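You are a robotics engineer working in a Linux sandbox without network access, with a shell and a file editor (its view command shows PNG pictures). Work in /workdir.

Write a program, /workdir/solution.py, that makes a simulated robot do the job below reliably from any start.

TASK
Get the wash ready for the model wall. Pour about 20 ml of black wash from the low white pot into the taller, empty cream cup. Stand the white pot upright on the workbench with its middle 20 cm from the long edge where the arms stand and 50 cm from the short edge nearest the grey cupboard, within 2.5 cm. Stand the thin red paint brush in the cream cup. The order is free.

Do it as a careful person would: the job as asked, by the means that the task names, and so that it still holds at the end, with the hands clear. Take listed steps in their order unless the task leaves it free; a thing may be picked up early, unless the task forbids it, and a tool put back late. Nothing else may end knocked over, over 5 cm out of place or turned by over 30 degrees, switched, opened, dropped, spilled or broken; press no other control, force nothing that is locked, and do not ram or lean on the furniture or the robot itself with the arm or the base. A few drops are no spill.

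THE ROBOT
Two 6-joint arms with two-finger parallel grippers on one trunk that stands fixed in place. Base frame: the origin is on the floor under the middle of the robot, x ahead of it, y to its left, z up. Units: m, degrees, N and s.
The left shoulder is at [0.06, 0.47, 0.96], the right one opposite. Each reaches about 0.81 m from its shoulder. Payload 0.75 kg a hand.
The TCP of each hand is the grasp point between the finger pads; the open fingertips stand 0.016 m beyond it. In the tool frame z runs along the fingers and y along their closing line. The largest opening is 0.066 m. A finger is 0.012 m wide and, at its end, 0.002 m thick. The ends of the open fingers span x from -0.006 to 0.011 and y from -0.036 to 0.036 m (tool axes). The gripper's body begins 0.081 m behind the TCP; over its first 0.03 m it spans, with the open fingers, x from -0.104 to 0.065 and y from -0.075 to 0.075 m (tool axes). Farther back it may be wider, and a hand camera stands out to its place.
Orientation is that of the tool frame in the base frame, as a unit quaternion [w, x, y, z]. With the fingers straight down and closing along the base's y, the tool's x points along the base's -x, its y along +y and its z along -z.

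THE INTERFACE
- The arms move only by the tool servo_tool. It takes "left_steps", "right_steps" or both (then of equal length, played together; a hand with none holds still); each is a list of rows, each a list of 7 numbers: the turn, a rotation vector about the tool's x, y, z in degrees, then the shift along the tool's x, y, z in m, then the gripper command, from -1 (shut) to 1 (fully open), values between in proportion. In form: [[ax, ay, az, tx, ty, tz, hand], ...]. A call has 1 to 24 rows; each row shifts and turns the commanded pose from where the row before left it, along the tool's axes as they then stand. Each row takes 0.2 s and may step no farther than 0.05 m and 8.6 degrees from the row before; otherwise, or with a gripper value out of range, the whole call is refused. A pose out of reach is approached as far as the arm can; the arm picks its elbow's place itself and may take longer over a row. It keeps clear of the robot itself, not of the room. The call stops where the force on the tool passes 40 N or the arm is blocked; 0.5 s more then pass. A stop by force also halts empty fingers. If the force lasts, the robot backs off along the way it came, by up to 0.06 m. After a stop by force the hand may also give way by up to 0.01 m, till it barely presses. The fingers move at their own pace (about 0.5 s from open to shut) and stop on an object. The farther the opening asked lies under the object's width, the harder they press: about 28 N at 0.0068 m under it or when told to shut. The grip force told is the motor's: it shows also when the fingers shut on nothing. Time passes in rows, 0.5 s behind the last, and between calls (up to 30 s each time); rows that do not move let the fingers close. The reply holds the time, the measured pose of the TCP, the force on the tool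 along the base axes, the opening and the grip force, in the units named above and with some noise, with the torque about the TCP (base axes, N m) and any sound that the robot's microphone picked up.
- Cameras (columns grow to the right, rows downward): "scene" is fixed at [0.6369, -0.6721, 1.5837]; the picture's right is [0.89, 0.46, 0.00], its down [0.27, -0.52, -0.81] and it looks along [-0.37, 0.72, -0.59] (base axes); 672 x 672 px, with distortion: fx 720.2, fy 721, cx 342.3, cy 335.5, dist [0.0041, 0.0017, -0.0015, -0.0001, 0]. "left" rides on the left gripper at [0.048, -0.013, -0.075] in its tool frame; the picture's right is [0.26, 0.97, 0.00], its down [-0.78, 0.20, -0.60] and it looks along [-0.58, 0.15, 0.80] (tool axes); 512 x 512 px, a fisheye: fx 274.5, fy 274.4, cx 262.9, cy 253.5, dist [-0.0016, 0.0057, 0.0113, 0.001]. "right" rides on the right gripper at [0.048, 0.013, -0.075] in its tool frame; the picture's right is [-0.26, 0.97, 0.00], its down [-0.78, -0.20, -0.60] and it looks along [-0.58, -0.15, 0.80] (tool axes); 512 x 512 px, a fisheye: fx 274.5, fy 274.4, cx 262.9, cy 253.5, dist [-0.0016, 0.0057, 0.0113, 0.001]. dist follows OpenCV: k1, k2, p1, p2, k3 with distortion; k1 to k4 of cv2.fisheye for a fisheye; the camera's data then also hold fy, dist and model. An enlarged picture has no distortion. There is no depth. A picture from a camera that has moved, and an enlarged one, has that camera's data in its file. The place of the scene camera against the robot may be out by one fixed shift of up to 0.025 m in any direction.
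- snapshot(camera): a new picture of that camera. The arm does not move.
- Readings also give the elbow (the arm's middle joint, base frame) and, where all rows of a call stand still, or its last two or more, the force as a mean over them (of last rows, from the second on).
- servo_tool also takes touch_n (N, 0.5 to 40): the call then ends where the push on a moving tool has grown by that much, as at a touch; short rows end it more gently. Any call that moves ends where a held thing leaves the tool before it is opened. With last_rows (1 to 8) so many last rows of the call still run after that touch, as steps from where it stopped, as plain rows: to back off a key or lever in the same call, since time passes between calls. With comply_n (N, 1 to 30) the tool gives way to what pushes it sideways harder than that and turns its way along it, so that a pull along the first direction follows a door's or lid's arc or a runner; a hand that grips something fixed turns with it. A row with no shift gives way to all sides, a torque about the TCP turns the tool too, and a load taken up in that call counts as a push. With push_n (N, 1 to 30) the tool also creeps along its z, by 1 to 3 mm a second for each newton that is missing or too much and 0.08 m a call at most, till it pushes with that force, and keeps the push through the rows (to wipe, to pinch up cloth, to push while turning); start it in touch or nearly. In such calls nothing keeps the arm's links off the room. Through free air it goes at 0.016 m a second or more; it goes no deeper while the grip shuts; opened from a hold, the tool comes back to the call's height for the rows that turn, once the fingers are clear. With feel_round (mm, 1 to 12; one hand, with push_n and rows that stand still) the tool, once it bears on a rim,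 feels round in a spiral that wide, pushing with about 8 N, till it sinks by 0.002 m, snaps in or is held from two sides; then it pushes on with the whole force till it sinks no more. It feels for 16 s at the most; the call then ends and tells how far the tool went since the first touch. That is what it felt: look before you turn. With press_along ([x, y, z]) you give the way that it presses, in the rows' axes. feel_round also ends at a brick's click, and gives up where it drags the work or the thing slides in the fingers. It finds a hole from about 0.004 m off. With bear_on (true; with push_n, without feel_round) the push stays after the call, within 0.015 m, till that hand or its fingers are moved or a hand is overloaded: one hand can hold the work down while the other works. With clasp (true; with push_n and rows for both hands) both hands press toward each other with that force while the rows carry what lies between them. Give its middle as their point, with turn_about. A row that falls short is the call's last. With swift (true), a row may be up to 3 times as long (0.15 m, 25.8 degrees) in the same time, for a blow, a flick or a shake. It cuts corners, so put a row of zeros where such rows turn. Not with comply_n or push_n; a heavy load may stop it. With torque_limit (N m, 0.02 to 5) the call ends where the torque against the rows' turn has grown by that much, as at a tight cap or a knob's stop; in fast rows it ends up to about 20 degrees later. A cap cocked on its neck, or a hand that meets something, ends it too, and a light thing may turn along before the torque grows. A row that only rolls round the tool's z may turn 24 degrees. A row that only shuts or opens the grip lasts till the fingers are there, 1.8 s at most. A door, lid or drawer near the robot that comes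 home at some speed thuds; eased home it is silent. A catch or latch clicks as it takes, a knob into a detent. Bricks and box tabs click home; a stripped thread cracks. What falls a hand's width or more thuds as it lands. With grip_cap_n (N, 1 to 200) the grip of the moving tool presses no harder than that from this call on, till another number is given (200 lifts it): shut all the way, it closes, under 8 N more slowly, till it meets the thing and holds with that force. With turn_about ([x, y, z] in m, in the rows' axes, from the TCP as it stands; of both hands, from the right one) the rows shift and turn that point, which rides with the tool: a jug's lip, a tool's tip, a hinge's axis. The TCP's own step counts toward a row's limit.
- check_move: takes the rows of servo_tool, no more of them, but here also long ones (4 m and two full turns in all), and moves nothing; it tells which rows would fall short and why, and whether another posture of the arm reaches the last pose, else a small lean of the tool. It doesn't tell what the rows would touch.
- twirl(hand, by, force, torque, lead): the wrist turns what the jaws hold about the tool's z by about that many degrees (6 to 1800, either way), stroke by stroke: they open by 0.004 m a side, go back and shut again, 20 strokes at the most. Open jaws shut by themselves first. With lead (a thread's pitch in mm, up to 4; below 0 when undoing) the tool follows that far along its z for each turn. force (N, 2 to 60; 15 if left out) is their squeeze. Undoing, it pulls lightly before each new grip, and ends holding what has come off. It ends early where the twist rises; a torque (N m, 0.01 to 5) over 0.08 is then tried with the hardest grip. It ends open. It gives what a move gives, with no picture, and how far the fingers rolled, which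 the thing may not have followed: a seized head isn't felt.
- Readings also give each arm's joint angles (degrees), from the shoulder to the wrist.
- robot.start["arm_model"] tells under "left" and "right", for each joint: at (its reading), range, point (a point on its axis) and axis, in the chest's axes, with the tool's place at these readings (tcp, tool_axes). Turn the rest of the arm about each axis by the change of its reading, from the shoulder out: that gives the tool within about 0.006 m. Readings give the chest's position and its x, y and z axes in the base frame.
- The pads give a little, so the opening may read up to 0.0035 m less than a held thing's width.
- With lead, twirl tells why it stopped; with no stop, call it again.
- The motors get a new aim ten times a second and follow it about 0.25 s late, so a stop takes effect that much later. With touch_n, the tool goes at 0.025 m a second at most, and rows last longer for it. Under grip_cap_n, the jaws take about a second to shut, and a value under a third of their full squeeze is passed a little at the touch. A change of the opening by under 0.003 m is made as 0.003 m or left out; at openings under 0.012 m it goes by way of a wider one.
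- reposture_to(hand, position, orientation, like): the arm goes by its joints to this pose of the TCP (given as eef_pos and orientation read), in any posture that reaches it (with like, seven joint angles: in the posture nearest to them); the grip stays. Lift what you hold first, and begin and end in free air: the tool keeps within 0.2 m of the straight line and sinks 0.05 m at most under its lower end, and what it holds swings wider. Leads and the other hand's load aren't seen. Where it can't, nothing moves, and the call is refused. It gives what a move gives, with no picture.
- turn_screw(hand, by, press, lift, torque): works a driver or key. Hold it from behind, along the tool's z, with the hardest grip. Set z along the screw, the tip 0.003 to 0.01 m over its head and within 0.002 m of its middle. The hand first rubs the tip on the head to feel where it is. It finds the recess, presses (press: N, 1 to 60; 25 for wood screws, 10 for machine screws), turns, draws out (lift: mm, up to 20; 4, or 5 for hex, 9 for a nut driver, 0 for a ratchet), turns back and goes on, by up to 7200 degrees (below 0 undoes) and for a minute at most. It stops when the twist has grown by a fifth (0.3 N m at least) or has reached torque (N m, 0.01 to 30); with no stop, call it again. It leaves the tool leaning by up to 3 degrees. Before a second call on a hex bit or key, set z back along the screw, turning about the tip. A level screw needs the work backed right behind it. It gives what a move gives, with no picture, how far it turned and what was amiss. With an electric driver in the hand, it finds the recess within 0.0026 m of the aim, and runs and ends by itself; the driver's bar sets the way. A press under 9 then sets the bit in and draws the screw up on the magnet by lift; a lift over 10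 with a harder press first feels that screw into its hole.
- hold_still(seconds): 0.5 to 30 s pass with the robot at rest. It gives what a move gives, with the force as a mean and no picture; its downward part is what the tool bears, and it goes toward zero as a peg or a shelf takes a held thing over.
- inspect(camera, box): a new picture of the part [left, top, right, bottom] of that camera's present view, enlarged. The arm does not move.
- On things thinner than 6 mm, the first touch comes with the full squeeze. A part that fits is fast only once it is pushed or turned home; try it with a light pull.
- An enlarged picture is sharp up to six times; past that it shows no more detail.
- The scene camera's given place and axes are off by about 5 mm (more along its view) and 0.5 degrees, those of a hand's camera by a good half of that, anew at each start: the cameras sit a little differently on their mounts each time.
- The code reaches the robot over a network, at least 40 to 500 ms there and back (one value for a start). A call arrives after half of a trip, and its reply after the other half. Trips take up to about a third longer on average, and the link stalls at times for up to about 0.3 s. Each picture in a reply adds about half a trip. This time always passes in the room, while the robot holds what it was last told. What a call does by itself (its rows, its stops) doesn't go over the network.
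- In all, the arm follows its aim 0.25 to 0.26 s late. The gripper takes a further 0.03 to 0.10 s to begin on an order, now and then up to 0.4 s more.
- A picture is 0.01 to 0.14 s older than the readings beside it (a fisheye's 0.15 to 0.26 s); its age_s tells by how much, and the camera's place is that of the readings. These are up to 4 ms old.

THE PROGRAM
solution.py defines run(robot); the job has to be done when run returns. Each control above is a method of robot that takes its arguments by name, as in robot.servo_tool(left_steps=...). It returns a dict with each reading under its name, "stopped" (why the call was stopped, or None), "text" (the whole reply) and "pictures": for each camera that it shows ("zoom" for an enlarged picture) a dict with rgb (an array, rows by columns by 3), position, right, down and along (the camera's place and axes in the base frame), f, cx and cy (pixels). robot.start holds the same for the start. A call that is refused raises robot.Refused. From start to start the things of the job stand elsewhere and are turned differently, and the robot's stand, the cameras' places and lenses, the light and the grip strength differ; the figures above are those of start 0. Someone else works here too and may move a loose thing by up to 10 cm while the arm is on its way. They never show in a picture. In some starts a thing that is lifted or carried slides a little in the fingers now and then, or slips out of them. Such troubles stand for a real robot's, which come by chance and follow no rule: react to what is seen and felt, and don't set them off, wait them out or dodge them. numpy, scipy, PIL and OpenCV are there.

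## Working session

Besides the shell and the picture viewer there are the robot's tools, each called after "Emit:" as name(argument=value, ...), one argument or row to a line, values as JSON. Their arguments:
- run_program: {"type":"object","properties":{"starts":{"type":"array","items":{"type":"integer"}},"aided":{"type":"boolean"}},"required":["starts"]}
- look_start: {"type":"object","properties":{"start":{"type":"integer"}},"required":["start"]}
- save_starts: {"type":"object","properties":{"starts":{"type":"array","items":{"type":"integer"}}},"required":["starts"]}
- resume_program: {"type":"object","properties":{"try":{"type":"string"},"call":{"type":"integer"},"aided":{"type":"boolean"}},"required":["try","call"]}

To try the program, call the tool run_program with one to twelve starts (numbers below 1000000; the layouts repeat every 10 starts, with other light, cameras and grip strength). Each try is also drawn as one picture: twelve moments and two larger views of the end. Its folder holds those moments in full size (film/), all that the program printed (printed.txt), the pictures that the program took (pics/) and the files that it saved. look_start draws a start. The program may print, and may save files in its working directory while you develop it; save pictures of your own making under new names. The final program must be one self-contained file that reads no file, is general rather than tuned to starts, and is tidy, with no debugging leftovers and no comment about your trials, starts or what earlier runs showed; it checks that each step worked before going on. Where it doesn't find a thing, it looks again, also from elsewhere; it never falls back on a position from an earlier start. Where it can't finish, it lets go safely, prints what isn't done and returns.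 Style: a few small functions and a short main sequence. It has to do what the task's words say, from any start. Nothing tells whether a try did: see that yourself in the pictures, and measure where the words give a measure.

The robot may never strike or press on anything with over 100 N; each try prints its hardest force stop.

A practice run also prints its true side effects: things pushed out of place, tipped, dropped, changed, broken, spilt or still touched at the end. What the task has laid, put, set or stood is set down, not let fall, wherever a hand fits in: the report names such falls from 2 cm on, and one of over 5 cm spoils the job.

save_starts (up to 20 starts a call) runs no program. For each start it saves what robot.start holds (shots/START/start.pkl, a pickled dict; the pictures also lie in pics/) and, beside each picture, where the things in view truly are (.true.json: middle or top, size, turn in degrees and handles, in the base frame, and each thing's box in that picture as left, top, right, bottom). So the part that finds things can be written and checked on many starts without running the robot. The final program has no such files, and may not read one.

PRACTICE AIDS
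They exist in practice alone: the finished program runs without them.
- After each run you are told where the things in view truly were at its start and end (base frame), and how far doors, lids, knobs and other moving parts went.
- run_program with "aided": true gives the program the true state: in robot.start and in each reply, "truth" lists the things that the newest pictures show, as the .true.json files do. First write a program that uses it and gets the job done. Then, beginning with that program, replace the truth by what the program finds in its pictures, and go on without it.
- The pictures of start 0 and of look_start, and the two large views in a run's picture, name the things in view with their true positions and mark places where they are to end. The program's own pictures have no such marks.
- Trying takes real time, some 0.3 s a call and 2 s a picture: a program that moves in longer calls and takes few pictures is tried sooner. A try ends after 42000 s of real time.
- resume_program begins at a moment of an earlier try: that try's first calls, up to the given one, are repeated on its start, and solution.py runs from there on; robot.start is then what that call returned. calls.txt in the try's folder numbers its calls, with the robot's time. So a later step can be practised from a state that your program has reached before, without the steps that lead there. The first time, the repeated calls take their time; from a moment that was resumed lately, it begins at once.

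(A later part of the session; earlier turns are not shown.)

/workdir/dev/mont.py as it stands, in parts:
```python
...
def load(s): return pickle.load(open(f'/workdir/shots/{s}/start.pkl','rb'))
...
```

View /workdir/dev/m0.png

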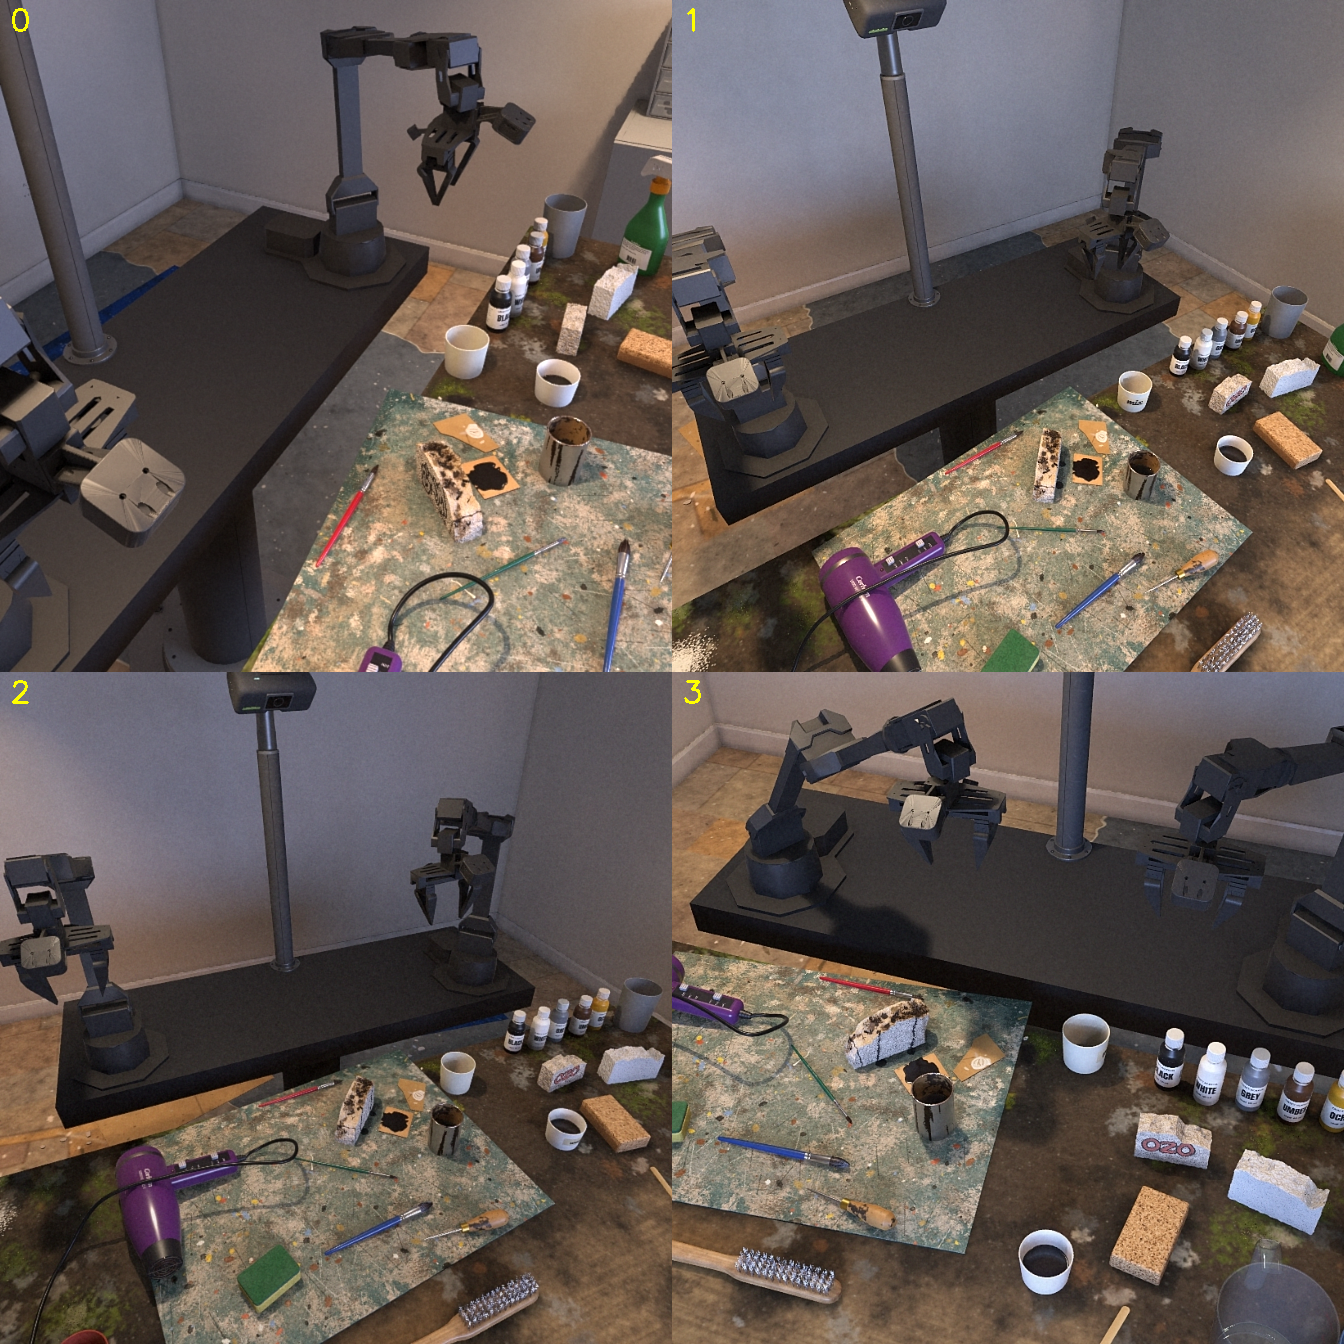

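View /workdir/dev/m1.png

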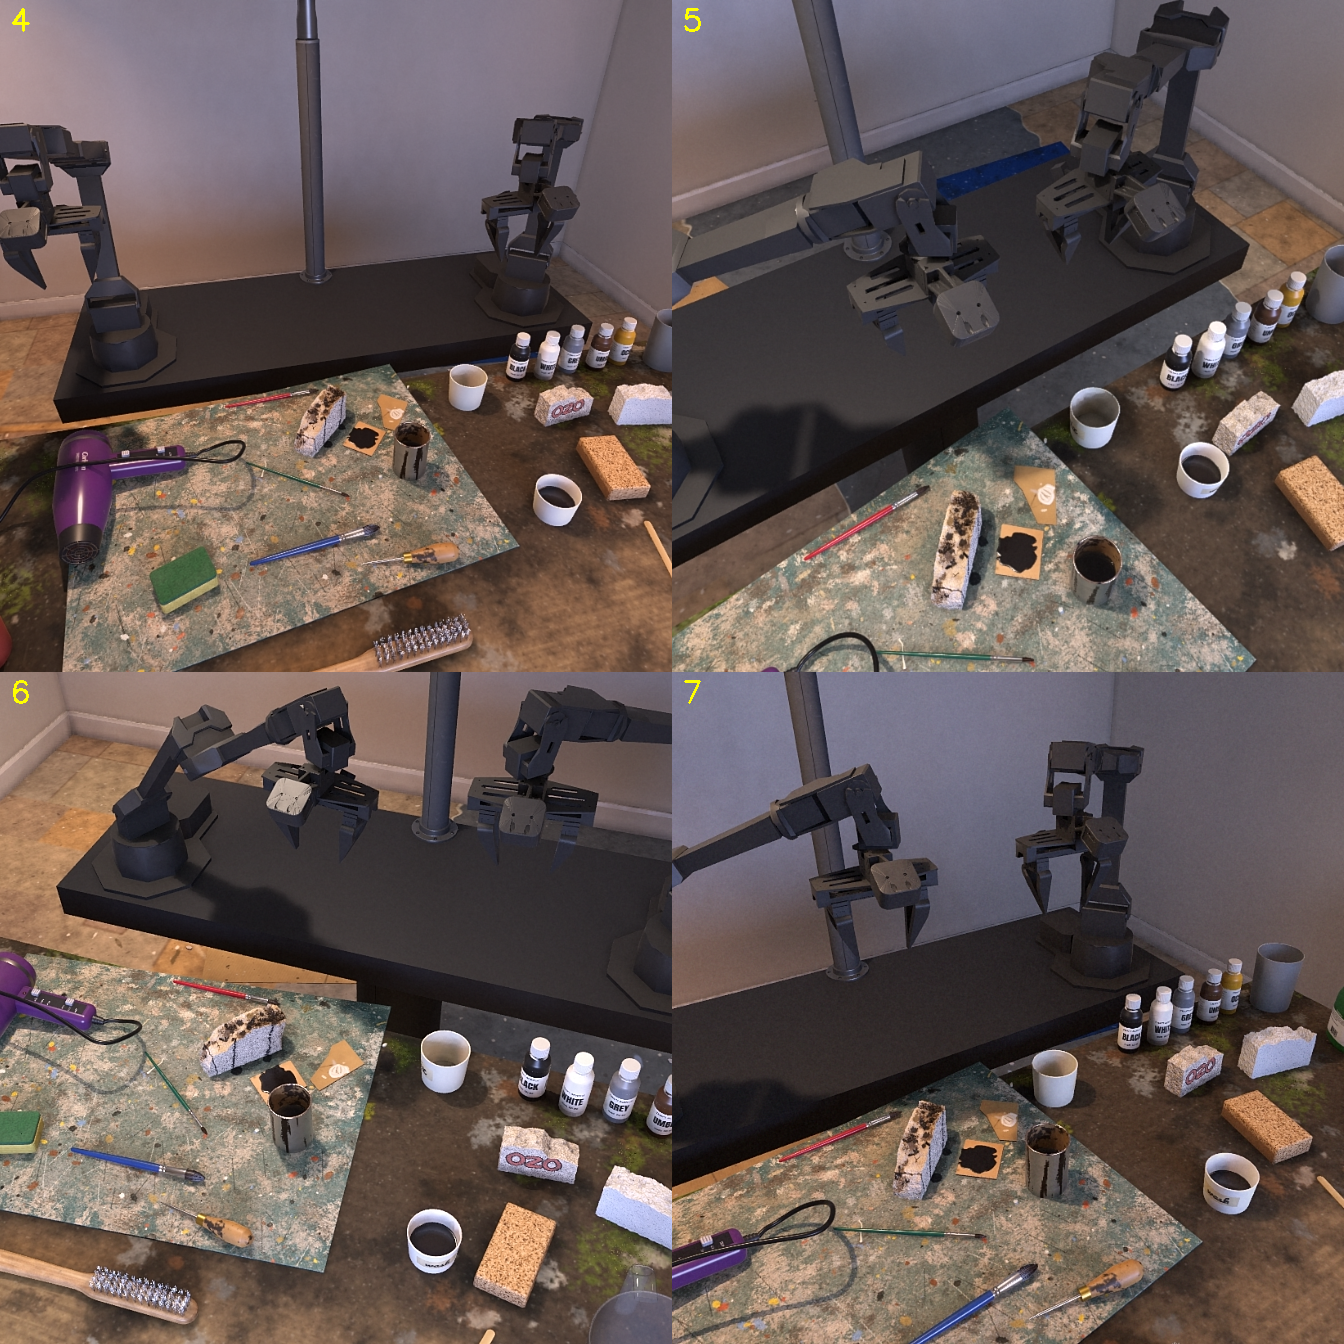

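View /workdir/dev/m2.png

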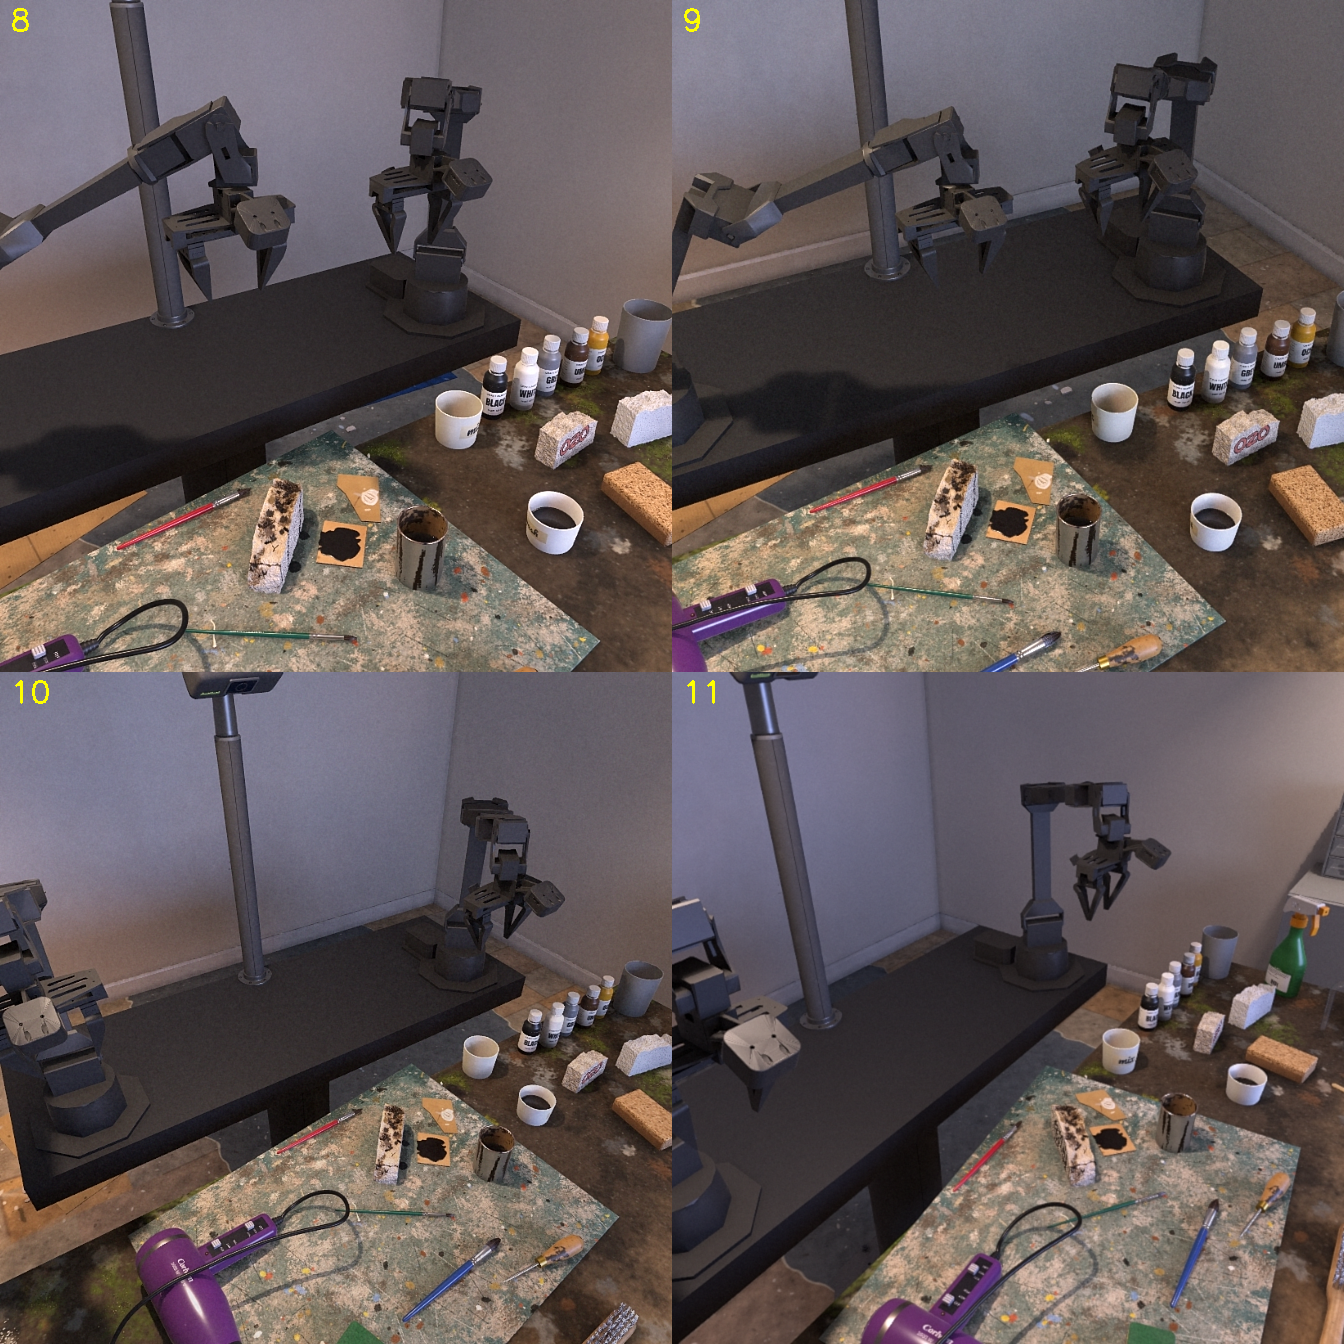

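```bash
cd /workdir && cat > dev/tr.py <<'E'
import json,pickle
for s in range(20):
    t={}
    for c in ['scene','left','right']:
        for x in json.load(open(f'shots/{s}/pics/000_{c}.true.json'))['things']:
            t[x['name']]=x
    d=pickle.load(open(f'shots/{s}/start.pkl','rb'))
    print(s,'cam',d['pictures']['scene']['position'],d['pictures']['scene']['along'],d['pictures']['scene']['f'],d['left_eef_pos'],d['right_eef_pos'],d['chest position'])
    for n in ['workbench','wash pot','mixing cup','red paint brush','small model wall','black paint bottle']:
        x=t.get(n)
        print('   ',n,{k:v for k,v in x.items() if k not in('name','box')} if x else None)
    print('   ',sorted(t))
E
python3 dev/tr.py
```

```text
0 cam [ 0.6369 -0.6721  1.5837] [-0.3712  0.7163 -0.5909] 720.2 [0.2988, 0.2934, 1.1273] [0.3001, -0.4698, 1.1576] [0.0001, -0.0, 0.9599]
    workbench {'top': [0.75, -0.09, 0.86], 'size': [1.64, 0.76], 'yaw': 90.0}
    wash pot {'centre': [0.532, 0.222, 0.883], 'size': [0.064, 0.062, 0.045], 'yaw': 133.0, 'tilt': 0, 'foot_top_z': [0.86, 0.905]}
    mixing cup {'centre': [0.386, 0.222, 0.89], 'size': [0.068, 0.066, 0.06], 'yaw': -102.0, 'tilt': 0, 'foot_top_z': [0.86, 0.92]}
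    red paint brush {'centre': [0.359, -0.132, 0.867], 'size': [0.18, 0.009, 0.009], 'yaw': 91.0, 'tilt': 9, 'foot_top_z': [0.86, 0.874]}
    small model wall {'centre': [0.52, 0.38, 0.889], 'size': [0.096, 0.032, 0.058], 'yaw': -84.0, 'tilt': 0, 'foot_top_z': [0.86, 0.918]}
    black paint bottle {'centre': [0.4, 0.35, 0.909], 'size': [0.036, 0.036, 0.098], 'yaw': 65.0, 'tilt': 0, 'foot_top_z': [0.86, 0.958]}
    ['black paint bottle', 'dryer heat switch', 'dryer speed switch', 'grey paint bottle', 'lid', 'mixing cup', 'red paint brush', 'small model wall', 'umber paint bottle', 'wash pot', 'white paint bottle', 'workbench']
1 cam [ 0.9268 -0.4222  1.6871] [-0.6383  0.4095 -0.6518] 524.1 [0.2828, 0.2147, 1.1264] [0.2997, -0.4697, 1.1576] [-0.0, 0.0001, 0.9599]
    workbench {'top': [0.75, -0.09, 0.86], 'size': [1.64, 0.76], 'yaw': 90.0}
    wash pot {'centre': [0.632, 0.251, 0.883], 'size': [0.064, 0.062, 0.045], 'yaw': -136.0, 'tilt': 0, 'foot_top_z': [0.86, 0.905]}
    mixing cup {'centre': [0.411, 0.202, 0.89], 'size': [0.068, 0.066, 0.06], 'yaw': 54.0, 'tilt': 0, 'foot_top_z': [0.86, 0.92]}
    red paint brush {'centre': [0.359, -0.132, 0.867], 'size': [0.18, 0.009, 0.009], 'yaw': 91.0, 'tilt': 9, 'foot_top_z': [0.86, 0.874]}
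    small model wall {'centre': [0.52, 0.38, 0.889], 'size': [0.096, 0.032, 0.058], 'yaw': -84.0, 'tilt': 0, 'foot_top_z': [0.86, 0.918]}
    black paint bottle {'centre': [0.4, 0.35, 0.909], 'size': [0.036, 0.036, 0.098], 'yaw': 65.0, 'tilt': 0, 'foot_top_z': [0.86, 0.958]}
    ['black paint bottle', 'dryer heat switch', 'dryer speed switch', 'grey paint bottle', 'hair dryer', 'lid', 'long palette', 'mixing cup', 'red paint brush', 'small model wall', 'wash pot', 'white paint bottle', 'workbench']
2 cam [ 1.0857 -0.326   1.5865] [-0.7614  0.3061 -0.5714] 512.8 [0.2814, 0.2163, 1.1647] [0.3005, -0.4704, 1.1576] [-0.0002, 0.0001, 0.96]
    workbench {'top': [0.75, -0.09, 0.86], 'size': [1.64, 0.76], 'yaw': 90.0}
    wash pot {'centre': [0.645, 0.276, 0.883], 'size': [0.064, 0.062, 0.045], 'yaw': 95.0, 'tilt': 0, 'foot_top_z': [0.86, 0.905]}
    mixing cup {'centre': [0.448, 0.172, 0.89], 'size': [0.068, 0.066, 0.06], 'yaw': -75.0, 'tilt': 0, 'foot_top_z': [0.86, 0.92]}
    red paint brush {'centre': [0.359, -0.132, 0.867], 'size': [0.18, 0.009, 0.009], 'yaw': 91.0, 'tilt': 9, 'foot_top_z': [0.86, 0.874]}
    small model wall {'centre': [0.52, 0.38, 0.889], 'size': [0.096, 0.032, 0.058], 'yaw': -84.0, 'tilt': 0, 'foot_top_z': [0.86, 0.918]}
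    black paint bottle {'centre': [0.4, 0.35, 0.909], 'size': [0.036, 0.036, 0.098], 'yaw': 65.0, 'tilt': 0, 'foot_top_z': [0.86, 0.958]}
    ['black paint bottle', 'dryer heat switch', 'dryer speed switch', 'grey paint bottle', 'hair dryer', 'lid', 'long palette', 'mixing cup', 'red paint brush', 'small model wall', 'wash pot', 'white paint bottle', 'workbench']
3 cam [1.2391 0.3439 1.8326] [-0.6829 -0.2247 -0.6951] 906.9 [0.3042, 0.2873, 1.1266] [0.2873, -0.0456, 1.1279] [-0.0, -0.0002, 0.96]
    workbench {'top': [0.7, -0.14, 0.86], 'size': [1.64, 0.76], 'yaw': 90.0}
    wash pot {'centre': [0.693, 0.221, 0.883], 'size': [0.064, 0.062, 0.045], 'yaw': -21.0, 'tilt': 0, 'foot_top_z': [0.86, 0.905]}
    mixing cup {'centre': [0.342, 0.175, 0.89], 'size': [0.068, 0.066, 0.06], 'yaw': -173.0, 'tilt': 0, 'foot_top_z': [0.86, 0.92]}
    red paint brush {'centre': [0.309, -0.182, 0.867], 'size': [0.18, 0.009, 0.009], 'yaw': 91.0, 'tilt': 9, 'foot_top_z': [0.86, 0.874]}
    small model wall {'centre': [0.47, 0.33, 0.889], 'size': [0.096, 0.032, 0.058], 'yaw': -84.0, 'tilt': 0, 'foot_top_z': [0.86, 0.918]}
    black paint bottle {'centre': [0.35, 0.3, 0.909], 'size': [0.036, 0.036, 0.098], 'yaw': 65.0, 'tilt': 0, 'foot_top_z': [0.86, 0.958]}
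    ['black paint bottle', 'grey paint bottle', 'lid', 'long palette', 'mixing cup', 'model wall', 'red paint brush', 'small model wall', 'umber paint bottle', 'wash pot', 'white paint bottle', 'workbench']
4 cam [ 1.0966 -0.2271  1.532 ] [-0.7995  0.1821 -0.5725] 534.8 [0.3147, 0.2765, 1.1272] [0.2998, -0.47, 1.1578] [0.0001, 0.0, 0.9601]
    workbench {'top': [0.7, -0.14, 0.86], 'size': [1.64, 0.76], 'yaw': 90.0}
    wash pot {'centre': [0.655, 0.2, 0.883], 'size': [0.064, 0.062, 0.045], 'yaw': -74.0, 'tilt': 0, 'foot_top_z': [0.86, 0.905]}
    mixing cup {'centre': [0.391, 0.174, 0.89], 'size': [0.068, 0.066, 0.06], 'yaw': -106.0, 'tilt': 0, 'foot_top_z': [0.86, 0.92]}
    red paint brush {'centre': [0.309, -0.182, 0.867], 'size': [0.18, 0.009, 0.009], 'yaw': 91.0, 'tilt': 9, 'foot_top_z': [0.86, 0.874]}
    small model wall {'centre': [0.47, 0.33, 0.889], 'size': [0.096, 0.032, 0.058], 'yaw': -84.0, 'tilt': 0, 'foot_top_z': [0.86, 0.918]}
    black paint bottle {'centre': [0.35, 0.3, 0.909], 'size': [0.036, 0.036, 0.098], 'yaw': 65.0, 'tilt': 0, 'foot_top_z': [0.86, 0.958]}
    ['black paint bottle', 'dryer heat switch', 'dryer speed switch', 'grey paint bottle', 'lid', 'mixing cup', 'red paint brush', 'small model wall', 'umber paint bottle', 'wash pot', 'white paint bottle', 'workbench']
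5 cam [ 0.7177 -0.285   1.6742] [-0.5375  0.3437 -0.77  ] 668.5 [0.2582, 0.1335, 1.1266] [0.2749, -0.0929, 1.1254] [0.0001, 0.0, 0.96]
    workbench {'top': [0.7, -0.19, 0.86], 'size': [1.64, 0.76], 'yaw': 90.0}
    wash pot {'centre': [0.493, 0.172, 0.883], 'size': [0.064, 0.062, 0.045], 'yaw': 98.0, 'tilt': 0, 'foot_top_z': [0.86, 0.905]}
    mixing cup {'centre': [0.352, 0.097, 0.89], 'size': [0.068, 0.066, 0.06], 'yaw': -19.0, 'tilt': 0, 'foot_top_z': [0.86, 0.92]}
    red paint brush {'centre': [0.309, -0.232, 0.867], 'size': [0.18, 0.009, 0.009], 'yaw': 91.0, 'tilt': 9, 'foot_top_z': [0.86, 0.874]}
    small model wall None
    black paint bottle {'centre': [0.35, 0.25, 0.909], 'size': [0.036, 0.036, 0.098], 'yaw': 65.0, 'tilt': 0, 'foot_top_z': [0.86, 0.958]}
    ['black paint bottle', 'cracked wall end', 'grey paint bottle', 'lid', 'long palette', 'mixing cup', 'model wall', 'red paint brush', 'rinse tin', 'square palette', 'wash pot', 'white paint bottle', 'workbench']
6 cam [1.2359 0.3157 1.8404] [-0.6656 -0.2264 -0.7111] 906.9 [0.2746, 0.2253, 1.1537] [0.2862, -0.0489, 1.1248] [-0.0001, -0.0, 0.9598]
    workbench {'top': [0.75, -0.14, 0.86], 'size': [1.64, 0.76], 'yaw': 90.0}
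    wash pot {'centre': [0.682, 0.235, 0.883], 'size': [0.064, 0.062, 0.045], 'yaw': 115.0, 'tilt': 0, 'foot_top_z': [0.86, 0.905]}
    mixing cup {'centre': [0.411, 0.177, 0.89], 'size': [0.068, 0.066, 0.06], 'yaw': 26.0, 'tilt': 0, 'foot_top_z': [0.86, 0.92]}
    red paint brush {'centre': [0.359, -0.182, 0.867], 'size': [0.18, 0.009, 0.009], 'yaw': 91.0, 'tilt': 9, 'foot_top_z': [0.86, 0.874]}
    small model wall None
    black paint bottle {'centre': [0.4, 0.3, 0.909], 'size': [0.036, 0.036, 0.098], 'yaw': 65.0, 'tilt': 0, 'foot_top_z': [0.86, 0.958]}
    ['black paint bottle', 'cracked wall end', 'grey paint bottle', 'lid', 'long palette', 'mixing cup', 'model wall', 'red paint brush', 'rinse tin', 'square palette', 'wash pot', 'white paint bottle', 'workbench']
7 cam [ 1.0186 -0.3315  1.4871] [-0.7288  0.4391 -0.5255] 649.2 [0.2871, 0.2086, 1.1261] [0.2795, -0.0804, 1.1256] [-0.0001, 0.0, 0.9601]
    workbench {'top': [0.7, -0.14, 0.86], 'size': [1.64, 0.76], 'yaw': 90.0}
    wash pot {'centre': [0.665, 0.197, 0.883], 'size': [0.064, 0.062, 0.045], 'yaw': 14.0, 'tilt': 0, 'foot_top_z': [0.86, 0.905]}
    mixing cup {'centre': [0.384, 0.125, 0.89], 'size': [0.068, 0.066, 0.06], 'yaw': 167.0, 'tilt': 0, 'foot_top_z': [0.86, 0.92]}
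    red paint brush {'centre': [0.309, -0.182, 0.867], 'size': [0.18, 0.009, 0.009], 'yaw': 91.0, 'tilt': 9, 'foot_top_z': [0.86, 0.874]}
    small model wall {'centre': [0.47, 0.33, 0.889], 'size': [0.096, 0.032, 0.058], 'yaw': -84.0, 'tilt': 0, 'foot_top_z': [0.86, 0.918]}
    black paint bottle {'centre': [0.35, 0.3, 0.909], 'size': [0.036, 0.036, 0.098], 'yaw': 65.0, 'tilt': 0, 'foot_top_z': [0.86, 0.958]}
    ['black paint bottle', 'cracked wall end', 'grey paint bottle', 'lid', 'long palette', 'mixing cup', 'model wall', 'red paint brush', 'small model wall', 'square palette', 'wash pot', 'white paint bottle', 'workbench']
8 cam [ 0.9655 -0.3485  1.4656] [-0.7258  0.4613 -0.5103] 649.8 [0.2791, 0.2188, 1.1267] [0.2857, -0.0541, 1.1254] [-0.0001, -0.0001, 0.9599]
    workbench {'top': [0.75, -0.14, 0.86], 'size': [1.64, 0.76], 'yaw': 90.0}
    wash pot {'centre': [0.622, 0.187, 0.883], 'size': [0.064, 0.062, 0.045], 'yaw': -21.0, 'tilt': 0, 'foot_top_z': [0.86, 0.905]}
    mixing cup {'centre': [0.412, 0.217, 0.89], 'size': [0.068, 0.066, 0.06], 'yaw': 106.0, 'tilt': 0, 'foot_top_z': [0.86, 0.92]}
    red paint brush {'centre': [0.359, -0.182, 0.867], 'size': [0.18, 0.009, 0.009], 'yaw': 91.0, 'tilt': 9, 'foot_top_z': [0.86, 0.874]}
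    small model wall {'centre': [0.52, 0.33, 0.889], 'size': [0.096, 0.032, 0.058], 'yaw': -84.0, 'tilt': 0, 'foot_top_z': [0.86, 0.918]}
    black paint bottle {'centre': [0.4, 0.3, 0.909], 'size': [0.036, 0.036, 0.098], 'yaw': 65.0, 'tilt': 0, 'foot_top_z': [0.86, 0.958]}
    ['black paint bottle', 'cracked wall end', 'grey paint bottle', 'lid', 'long palette', 'mixing cup', 'model wall', 'red paint brush', 'small model wall', 'square palette', 'wash pot', 'white paint bottle', 'workbench']
9 cam [ 1.2115 -0.4467  1.7637] [-0.7087  0.3647 -0.6039] 906.9 [0.3055, 0.1793, 1.1576] [0.2829, -0.0658, 1.125] [-0.0001, 0.0001, 0.9601]
    workbench {'top': [0.75, -0.19, 0.86], 'size': [1.64, 0.76], 'yaw': 90.0}
    wash pot {'centre': [0.633, 0.138, 0.883], 'size': [0.064, 0.062, 0.045], 'yaw': -40.0, 'tilt': 0, 'foot_top_z': [0.86, 0.905]}
    mixing cup {'centre': [0.399, 0.13, 0.89], 'size': [0.068, 0.066, 0.06], 'yaw': -34.0, 'tilt': 0, 'foot_top_z': [0.86, 0.92]}
    red paint brush {'centre': [0.359, -0.232, 0.867], 'size': [0.18, 0.009, 0.009], 'yaw': 91.0, 'tilt': 9, 'foot_top_z': [0.86, 0.874]}
    small model wall {'centre': [0.52, 0.28, 0.889], 'size': [0.096, 0.032, 0.058], 'yaw': -84.0, 'tilt': 0, 'foot_top_z': [0.86, 0.918]}
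    black paint bottle {'centre': [0.4, 0.25, 0.909], 'size': [0.036, 0.036, 0.098], 'yaw': 65.0, 'tilt': 0, 'foot_top_z': [0.86, 0.958]}
    ['black paint bottle', 'cracked wall end', 'grey paint bottle', 'lid', 'long palette', 'mixing cup', 'model wall', 'red paint brush', 'small model wall', 'square palette', 'wash pot', 'white paint bottle', 'workbench']
10 cam [ 0.9054 -0.449   1.6018] [-0.676   0.4332 -0.5961] 538.7 [0.3272, 0.2613, 1.1269] [0.3002, -0.4697, 1.1577] [-0.0001, -0.0, 0.9601]
    workbench {'top': [0.75, -0.09, 0.86], 'size': [1.64, 0.76], 'yaw': 90.0}
    wash pot {'centre': [0.532, 0.222, 0.883], 'size': [0.064, 0.062, 0.045], 'yaw': 133.0, 'tilt': 0, 'foot_top_z': [0.86, 0.905]}
    mixing cup {'centre': [0.386, 0.222, 0.89], 'size': [0.068, 0.066, 0.06], 'yaw': -102.0, 'tilt': 0, 'foot_top_z': [0.86, 0.92]}
    red paint brush {'centre': [0.359, -0.132, 0.867], 'size': [0.18, 0.009, 0.009], 'yaw': 91.0, 'tilt': 9, 'foot_top_z': [0.86, 0.874]}
    small model wall {'centre': [0.52, 0.38, 0.889], 'size': [0.096, 0.032, 0.058], 'yaw': -84.0, 'tilt': 0, 'foot_top_z': [0.86, 0.918]}
    black paint bottle {'centre': [0.4, 0.35, 0.909], 'size': [0.036, 0.036, 0.098], 'yaw': 65.0, 'tilt': 0, 'foot_top_z': [0.86, 0.958]}
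    ['black paint bottle', 'dryer heat switch', 'dryer speed switch', 'grey paint bottle', 'hair dryer', 'lid', 'long palette', 'mixing cup', 'red paint brush', 'small model wall', 'wash pot', 'white paint bottle', 'workbench']
11 cam [ 0.8022 -0.6982  1.5563] [-0.4941  0.6934 -0.5245] 613.0 [0.3085, 0.2835, 1.1268] [0.2996, -0.4696, 1.1576] [-0.0001, 0.0002, 0.9599]
    workbench {'top': [0.75, -0.09, 0.86], 'size': [1.64, 0.76], 'yaw': 90.0}
    wash pot {'centre': [0.632, 0.251, 0.883], 'size': [0.064, 0.062, 0.045], 'yaw': -136.0, 'tilt': 0, 'foot_top_z': [0.86, 0.905]}
    mixing cup {'centre': [0.411, 0.202, 0.89], 'size': [0.068, 0.066, 0.06], 'yaw': 54.0, 'tilt': 0, 'foot_top_z': [0.86, 0.92]}
    red paint brush {'centre': [0.359, -0.132, 0.867], 'size': [0.18, 0.009, 0.009], 'yaw': 91.0, 'tilt': 9, 'foot_top_z': [0.86, 0.874]}
    small model wall {'centre': [0.52, 0.38, 0.889], 'size': [0.096, 0.032, 0.058], 'yaw': -84.0, 'tilt': 0, 'foot_top_z': [0.86, 0.918]}
    black paint bottle {'centre': [0.4, 0.35, 0.909], 'size': [0.036, 0.036, 0.098], 'yaw': 65.0, 'tilt': 0, 'foot_top_z': [0.86, 0.958]}
    ['black paint bottle', 'dryer heat switch', 'dryer speed switch', 'grey paint bottle', 'hair dryer', 'lid', 'mixing cup', 'red paint brush', 'small model wall', 'umber paint bottle', 'wash pot', 'white paint bottle', 'workbench']
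12 cam [ 1.0557 -0.1299  1.6256] [-0.7164  0.2715 -0.6427] 671.4 [0.1948, 0.7021, 1.1198] [0.2846, -0.0585, 1.125] [-0.0003, 0.0, 0.9599]
    workbench {'top': [0.75, -0.09, 0.86], 'size': [1.64, 0.76], 'yaw': 90.0}
    wash pot {'centre': [0.645, 0.276, 0.883], 'size': [0.064, 0.062, 0.045], 'yaw': 95.0, 'tilt': 0, 'foot_top_z': [0.86, 0.905]}
    mixing cup {'centre': [0.448, 0.172, 0.89], 'size': [0.068, 0.066, 0.06], 'yaw': -75.0, 'tilt': 0, 'foot_top_z': [0.86, 0.92]}
    red paint brush {'centre': [0.359, -0.131, 0.867], 'size': [0.18, 0.009, 0.009], 'yaw': 91.0, 'tilt': 9, 'foot_top_z': [0.86, 0.874]}
    small model wall None
    black paint bottle None
    ['brush pot', 'cracked wall end', 'green paint brush', 'grey paint bottle', 'lid', 'long palette', 'mixing cup', 'model wall', 'ochre paint bottle', 'red paint brush', 'square palette', 'umber paint bottle', 'wash pot', 'workbench']
13 cam [ 0.9863 -0.1904  1.7395] [-0.6416  0.1482 -0.7526] 535.4 [0.2969, 0.1935, 1.1259] [0.2999, -0.4708, 1.1577] [0.0001, -0.0001, 0.9598]
    workbench {'top': [0.7, -0.14, 0.86], 'size': [1.64, 0.76], 'yaw': 90.0}
    wash pot {'centre': [0.693, 0.221, 0.883], 'size': [0.064, 0.062, 0.045], 'yaw': -21.0, 'tilt': 0, 'foot_top_z': [0.86, 0.905]}
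    mixing cup {'centre': [0.342, 0.175, 0.89], 'size': [0.068, 0.066, 0.06], 'yaw': -173.0, 'tilt': 0, 'foot_top_z': [0.86, 0.92]}
    red paint brush {'centre': [0.309, -0.182, 0.867], 'size': [0.18, 0.009, 0.009], 'yaw': 91.0, 'tilt': 9, 'foot_top_z': [0.86, 0.874]}
    small model wall {'centre': [0.47, 0.33, 0.889], 'size': [0.096, 0.032, 0.058], 'yaw': -84.0, 'tilt': 0, 'foot_top_z': [0.86, 0.918]}
    black paint bottle {'centre': [0.35, 0.3, 0.909], 'size': [0.036, 0.036, 0.098], 'yaw': 65.0, 'tilt': 0, 'foot_top_z': [0.86, 0.958]}
    ['black paint bottle', 'dryer heat switch', 'dryer speed switch', 'foam offcut', 'grey paint bottle', 'hair dryer', 'lid', 'long palette', 'mixing cup', 'red paint brush', 'small model wall', 'wash pot', 'white paint bottle', 'workbench']
14 cam [ 1.3251 -0.2667  1.7063] [-0.7842  0.2557 -0.5653] 906.9 [0.2988, 0.1913, 1.1265] [0.2868, -0.0477, 1.1256] [-0.0001, 0.0001, 0.96]
    workbench {'top': [0.7, -0.14, 0.86], 'size': [1.64, 0.76], 'yaw': 90.0}
    wash pot {'centre': [0.655, 0.2, 0.883], 'size': [0.064, 0.062, 0.045], 'yaw': -74.0, 'tilt': 0, 'foot_top_z': [0.86, 0.905]}
    mixing cup {'centre': [0.391, 0.174, 0.89], 'size': [0.068, 0.066, 0.06], 'yaw': -106.0, 'tilt': 0, 'foot_top_z': [0.86, 0.92]}
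    red paint brush {'centre': [0.309, -0.182, 0.867], 'size': [0.18, 0.009, 0.009], 'yaw': 91.0, 'tilt': 9, 'foot_top_z': [0.86, 0.874]}
    small model wall {'centre': [0.47, 0.33, 0.889], 'size': [0.096, 0.032, 0.058], 'yaw': -84.0, 'tilt': 0, 'foot_top_z': [0.86, 0.918]}
    black paint bottle {'centre': [0.35, 0.3, 0.909], 'size': [0.036, 0.036, 0.098], 'yaw': 65.0, 'tilt': 0, 'foot_top_z': [0.86, 0.958]}
    ['black paint bottle', 'cracked wall end', 'grey paint bottle', 'lid', 'long palette', 'mixing cup', 'model wall', 'red paint brush', 'small model wall', 'square palette', 'wash pot', 'white paint bottle', 'workbench']
15 cam [0.5767 0.4134 1.6141] [-0.3465 -0.5257 -0.7769] 732.4 [0.2619, 0.1263, 1.1269] [0.2846, -0.057, 1.125] [0.0001, -0.0001, 0.96]
    workbench {'top': [0.7, -0.19, 0.86], 'size': [1.64, 0.76], 'yaw': 90.0}
    wash pot {'centre': [0.493, 0.172, 0.883], 'size': [0.064, 0.062, 0.045], 'yaw': 98.0, 'tilt': 0, 'foot_top_z': [0.86, 0.905]}
    mixing cup {'centre': [0.352, 0.097, 0.89], 'size': [0.068, 0.066, 0.06], 'yaw': -19.0, 'tilt': 0, 'foot_top_z': [0.86, 0.92]}
    red paint brush {'centre': [0.309, -0.232, 0.867], 'size': [0.18, 0.009, 0.009], 'yaw': 91.0, 'tilt': 9, 'foot_top_z': [0.86, 0.874]}
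    small model wall {'centre': [0.47, 0.281, 0.889], 'size': [0.096, 0.032, 0.058], 'yaw': -84.0, 'tilt': 0, 'foot_top_z': [0.86, 0.918]}
    black paint bottle {'centre': [0.35, 0.25, 0.909], 'size': [0.036, 0.036, 0.098], 'yaw': 65.0, 'tilt': 0, 'foot_top_z': [0.86, 0.958]}
    ['black paint bottle', 'cracked wall end', 'foam offcut', 'grey paint bottle', 'lid', 'long palette', 'mixing cup', 'model wall', 'red paint brush', 'rinse tin', 'small model wall', 'square palette', 'wash pot', 'white paint bottle', 'workbench']
16 cam [ 0.7185 -0.7052  1.6415] [-0.3618  0.6982 -0.6178] 640.0 [0.2787, 0.22, 1.1268] [0.3004, -0.4703, 1.1574] [-0.0001, -0.0002, 0.9601]
    workbench {'top': [0.75, -0.14, 0.86], 'size': [1.64, 0.76], 'yaw': 90.0}
    wash pot {'centre': [0.682, 0.235, 0.883], 'size': [0.064, 0.062, 0.045], 'yaw': 115.0, 'tilt': 0, 'foot_top_z': [0.86, 0.905]}
    mixing cup {'centre': [0.411, 0.177, 0.89], 'size': [0.068, 0.066, 0.06], 'yaw': 26.0, 'tilt': 0, 'foot_top_z': [0.86, 0.92]}
    red paint brush {'centre': [0.359, -0.182, 0.867], 'size': [0.18, 0.009, 0.009], 'yaw': 91.0, 'tilt': 9, 'foot_top_z': [0.86, 0.874]}
    small model wall {'centre': [0.52, 0.33, 0.889], 'size': [0.096, 0.032, 0.058], 'yaw': -84.0, 'tilt': 0, 'foot_top_z': [0.86, 0.918]}
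    black paint bottle {'centre': [0.4, 0.3, 0.909], 'size': [0.036, 0.036, 0.098], 'yaw': 65.0, 'tilt': 0, 'foot_top_z': [0.86, 0.958]}
    ['black paint bottle', 'dryer heat switch', 'dryer speed switch', 'grey paint bottle', 'hair dryer', 'lid', 'mixing cup', 'red paint brush', 'small model wall', 'umber paint bottle', 'wash pot', 'white paint bottle', 'workbench']
17 cam [ 0.7051 -1.1188  1.7035] [-0.2672  0.8216 -0.5036] 906.9 [0.3027, 0.1848, 1.1258] [0.3004, -0.4701, 1.1578] [-0.0001, -0.0001, 0.9602]
    workbench {'top': [0.7, -0.14, 0.86], 'size': [1.64, 0.76], 'yaw': 90.0}
    wash pot {'centre': [0.665, 0.197, 0.883], 'size': [0.064, 0.062, 0.045], 'yaw': 14.0, 'tilt': 0, 'foot_top_z': [0.86, 0.905]}
    mixing cup {'centre': [0.384, 0.125, 0.89], 'size': [0.068, 0.066, 0.06], 'yaw': 167.0, 'tilt': 0, 'foot_top_z': [0.86, 0.92]}
    red paint brush {'centre': [0.309, -0.182, 0.867], 'size': [0.18, 0.009, 0.009], 'yaw': 91.0, 'tilt': 9, 'foot_top_z': [0.86, 0.874]}
    small model wall {'centre': [0.47, 0.33, 0.889], 'size': [0.096, 0.032, 0.058], 'yaw': -84.0, 'tilt': 0, 'foot_top_z': [0.86, 0.918]}
    black paint bottle {'centre': [0.35, 0.3, 0.909], 'size': [0.036, 0.036, 0.098], 'yaw': 65.0, 'tilt': 0, 'foot_top_z': [0.86, 0.958]}
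    ['black paint bottle', 'dryer heat switch', 'dryer speed switch', 'foam offcut', 'grey paint bottle', 'hair dryer', 'lid', 'long palette', 'mixing cup', 'red paint brush', 'small model wall', 'wash pot', 'white paint bottle', 'workbench']
18 cam [ 0.3461 -0.8077  1.5243] [-0.0209  0.8463 -0.5323] 823.4 [0.2832, 0.2127, 1.1266] [0.3002, -0.4704, 1.1578] [0.0, -0.0001, 0.9599]
    workbench None
    wash pot {'centre': [0.622, 0.187, 0.883], 'size': [0.064, 0.062, 0.045], 'yaw': -21.0, 'tilt': 0, 'foot_top_z': [0.86, 0.905]}
    mixing cup {'centre': [0.412, 0.217, 0.89], 'size': [0.068, 0.066, 0.06], 'yaw': 106.0, 'tilt': 0, 'foot_top_z': [0.86, 0.92]}
    red paint brush {'centre': [0.359, -0.182, 0.867], 'size': [0.18, 0.009, 0.009], 'yaw': 91.0, 'tilt': 9, 'foot_top_z': [0.86, 0.874]}
    small model wall {'centre': [0.52, 0.33, 0.889], 'size': [0.096, 0.032, 0.058], 'yaw': -84.0, 'tilt': 0, 'foot_top_z': [0.86, 0.918]}
    black paint bottle {'centre': [0.4, 0.3, 0.909], 'size': [0.036, 0.036, 0.098], 'yaw': 65.0, 'tilt': 0, 'foot_top_z': [0.86, 0.958]}
    ['black paint bottle', 'dryer heat switch', 'dryer speed switch', 'grey paint bottle', 'hair dryer', 'lid', 'long palette', 'mixing cup', 'red paint brush', 'small model wall', 'umber paint bottle', 'wash pot', 'white paint bottle']
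19 cam [0.9917 0.2184 1.4924] [-0.7282 -0.27   -0.63  ] 715.9 [0.2989, 0.1904, 1.1268] [0.286, -0.0509, 1.125] [0.0, -0.0001, 0.96]
    workbench {'top': [0.75, -0.19, 0.86], 'size': [1.64, 0.76], 'yaw': 90.0}
    wash pot {'centre': [0.633, 0.138, 0.883], 'size': [0.064, 0.062, 0.045], 'yaw': -40.0, 'tilt': 0, 'foot_top_z': [0.86, 0.905]}
    mixing cup {'centre': [0.399, 0.13, 0.89], 'size': [0.068, 0.066, 0.06], 'yaw': -34.0, 'tilt': 0, 'foot_top_z': [0.86, 0.92]}
    red paint brush {'centre': [0.359, -0.232, 0.867], 'size': [0.18, 0.009, 0.009], 'yaw': 91.0, 'tilt': 9, 'foot_top_z': [0.86, 0.874]}
    small model wall {'centre': [0.52, 0.28, 0.889], 'size': [0.096, 0.032, 0.058], 'yaw': -84.0, 'tilt': 0, 'foot_top_z': [0.86, 0.918]}
    black paint bottle {'centre': [0.4, 0.25, 0.909], 'size': [0.036, 0.036, 0.098], 'yaw': 65.0, 'tilt': 0, 'foot_top_z': [0.86, 0.958]}
    ['black paint bottle', 'grey paint bottle', 'lid', 'long palette', 'mixing cup', 'model wall', 'red paint brush', 'small model wall', 'square palette', 'umber paint bottle', 'wash pot', 'white paint bottle', 'workbench']
```

```bash
cd /workdir && cat > dev/base.py <<'E'
import numpy as np, cv2, pickle
from scipy.spatial.transform import Rotation as Rot

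def pose_of(reply, hand):
    w, x, y, z = reply[hand + "_orientation"]
    return np.array(reply[hand + "_eef_pos"], float), Rot.from_quat([x, y, z, w]).as_matrix()

def down(yaw=0.0, pitch=0.0):
    return Rot.from_euler("z", yaw, degrees=True).as_matrix() @ Rot.from_euler("y", 180 - pitch, degrees=True).as_matrix()

def rows_between(p0, R0, p1, R1, grip, step=0.03, turn=6.0):
    rv = Rot.from_matrix(R0.T @ R1).as_rotvec()
    n = max(1, int(np.ceil(max(np.linalg.norm(p1 - p0) / step, np.degrees(np.linalg.norm(rv)) / turn))))
    rows = []
    for i in range(n):
        R = R0 @ Rot.from_rotvec(rv * i / n).as_matrix()
        rows.append([*map(float, np.degrees(rv) / n), *map(float, R.T @ (p1 - p0) / n), float(grip)])
    return rows

class Arm:
    def __init__(s, robot, hand):
        s.robot, s.hand, s.grip = robot, hand, 1.0
        s.p, s.R = pose_of(robot.start, hand)
        s.last = robot.start
    def go(s, p=None, R=None, grip=None, step=0.03, turn=6.0, **kw):
        p = s.p if p is None else np.array(p, float); R = s.R if R is None else R
        if grip is not None: s.grip = grip
        rows = rows_between(s.p, s.R, p, R, s.grip, step, turn)
        for i in range(0, len(rows), 24):
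            s.last = s.robot.servo_tool(**{s.hand + "_steps": rows[i:i + 24]}, **kw)
            if s.last["stopped"]: print("STOP", s.last["stopped"]); break
        s.p, s.R = p, R
        mp, mR = pose_of(s.last, s.hand)
        print(s.hand, "t", s.last["clock"], "cmd", p.round(4), "err mm", ((mp - p) * 1000).round(1), "deg", np.degrees(Rot.from_matrix(mR @ R.T).as_rotvec()).round(1), "F", s.last[s.hand + "_ft_force"], "w", s.last[s.hand + "_width"], "q", s.last[s.hand + "_joint angles"])
        return s.last
LOG = []
def keep(tag, r):
    LOG.append((tag, r)); return r
def dump():
    pickle.dump(LOG, open("log.pkl", "wb"))
E
cat dev/base.py > solution.py; cat >> solution.py <<'E'
def run(robot):
    keep('start', robot.start)
    print([t for t in robot.start['truth'] ] if isinstance(robot.start['truth'], list) else robot.start['truth'])
    T = robot.start['truth']
    T = {t['name']: t for t in (T if isinstance(T, list) else T['things'])}
    L, Rr = Arm(robot, 'left'), Arm(robot, 'right')
    r = keep('scene', robot.snapshot(camera='scene')); print(r['text'], list(r['pictures']))
    for box in ([527,353,587,413],[436,322,496,382],[290,460,402,572]):
        r = keep('zoom', robot.inspect(camera='scene', box=box)); print(r['text'], {k:(v if k!='rgb' else v.shape) for k,v in r['pictures']['zoom'].items()})
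    r = L.go([0.35, 0.25, 1.12], down()); print(r['text'], list(r.get('pictures', {})), list(r))
    for k in range(3): L.go()
    for p, R in [([0.35,0.25,1.12],down()),([0.45,0.25,1.08],down()),([0.55,0.22,1.05],down(0,-20)),([0.45,0.45,1.12],down(0,-20)),([0.42,0.60,1.16],down(0,-20)),([0.30,0.72,1.16],down(0,-10)),([0.25,0.60,1.10],down(0,0)),([0.40,0.10,1.10],down(0,-20))]:
        L.go(p, R)
        r = keep('left', robot.snapshot(camera='left'))
        keep('scene', robot.snapshot(camera='scene'))
    r = keep('zoomleft', robot.inspect(camera='left', box=[128,60,384,316])); print(r['text'], {k:(v if k!='rgb' else v.shape) for k,v in r['pictures']['zoom'].items()})
    r = keep('zoomleft', robot.inspect(camera='left', box=[0,0,512,512])); print(r['text'], {k:(v if k!='rgb' else v.shape) for k,v in r['pictures']['zoom'].items()})
    L.go([0.3,0.35,1.15],down())
    for p, R in [([0.36,-0.2,1.05],down(0)),([0.36,-0.15,1.0],down(90)),([0.36,-0.15,0.94],down(90)),([0.36,-0.15,1.0],down(0)),([0.36,-0.15,1.0],down(-90)),([0.36,-0.15,0.94],down(-90))]:
        Rr.go(p, R)
        r = keep('right', robot.snapshot(camera='right'))
        keep('scene', robot.snapshot(camera='scene'))
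    dump()
E
```

```text
(no output)
```

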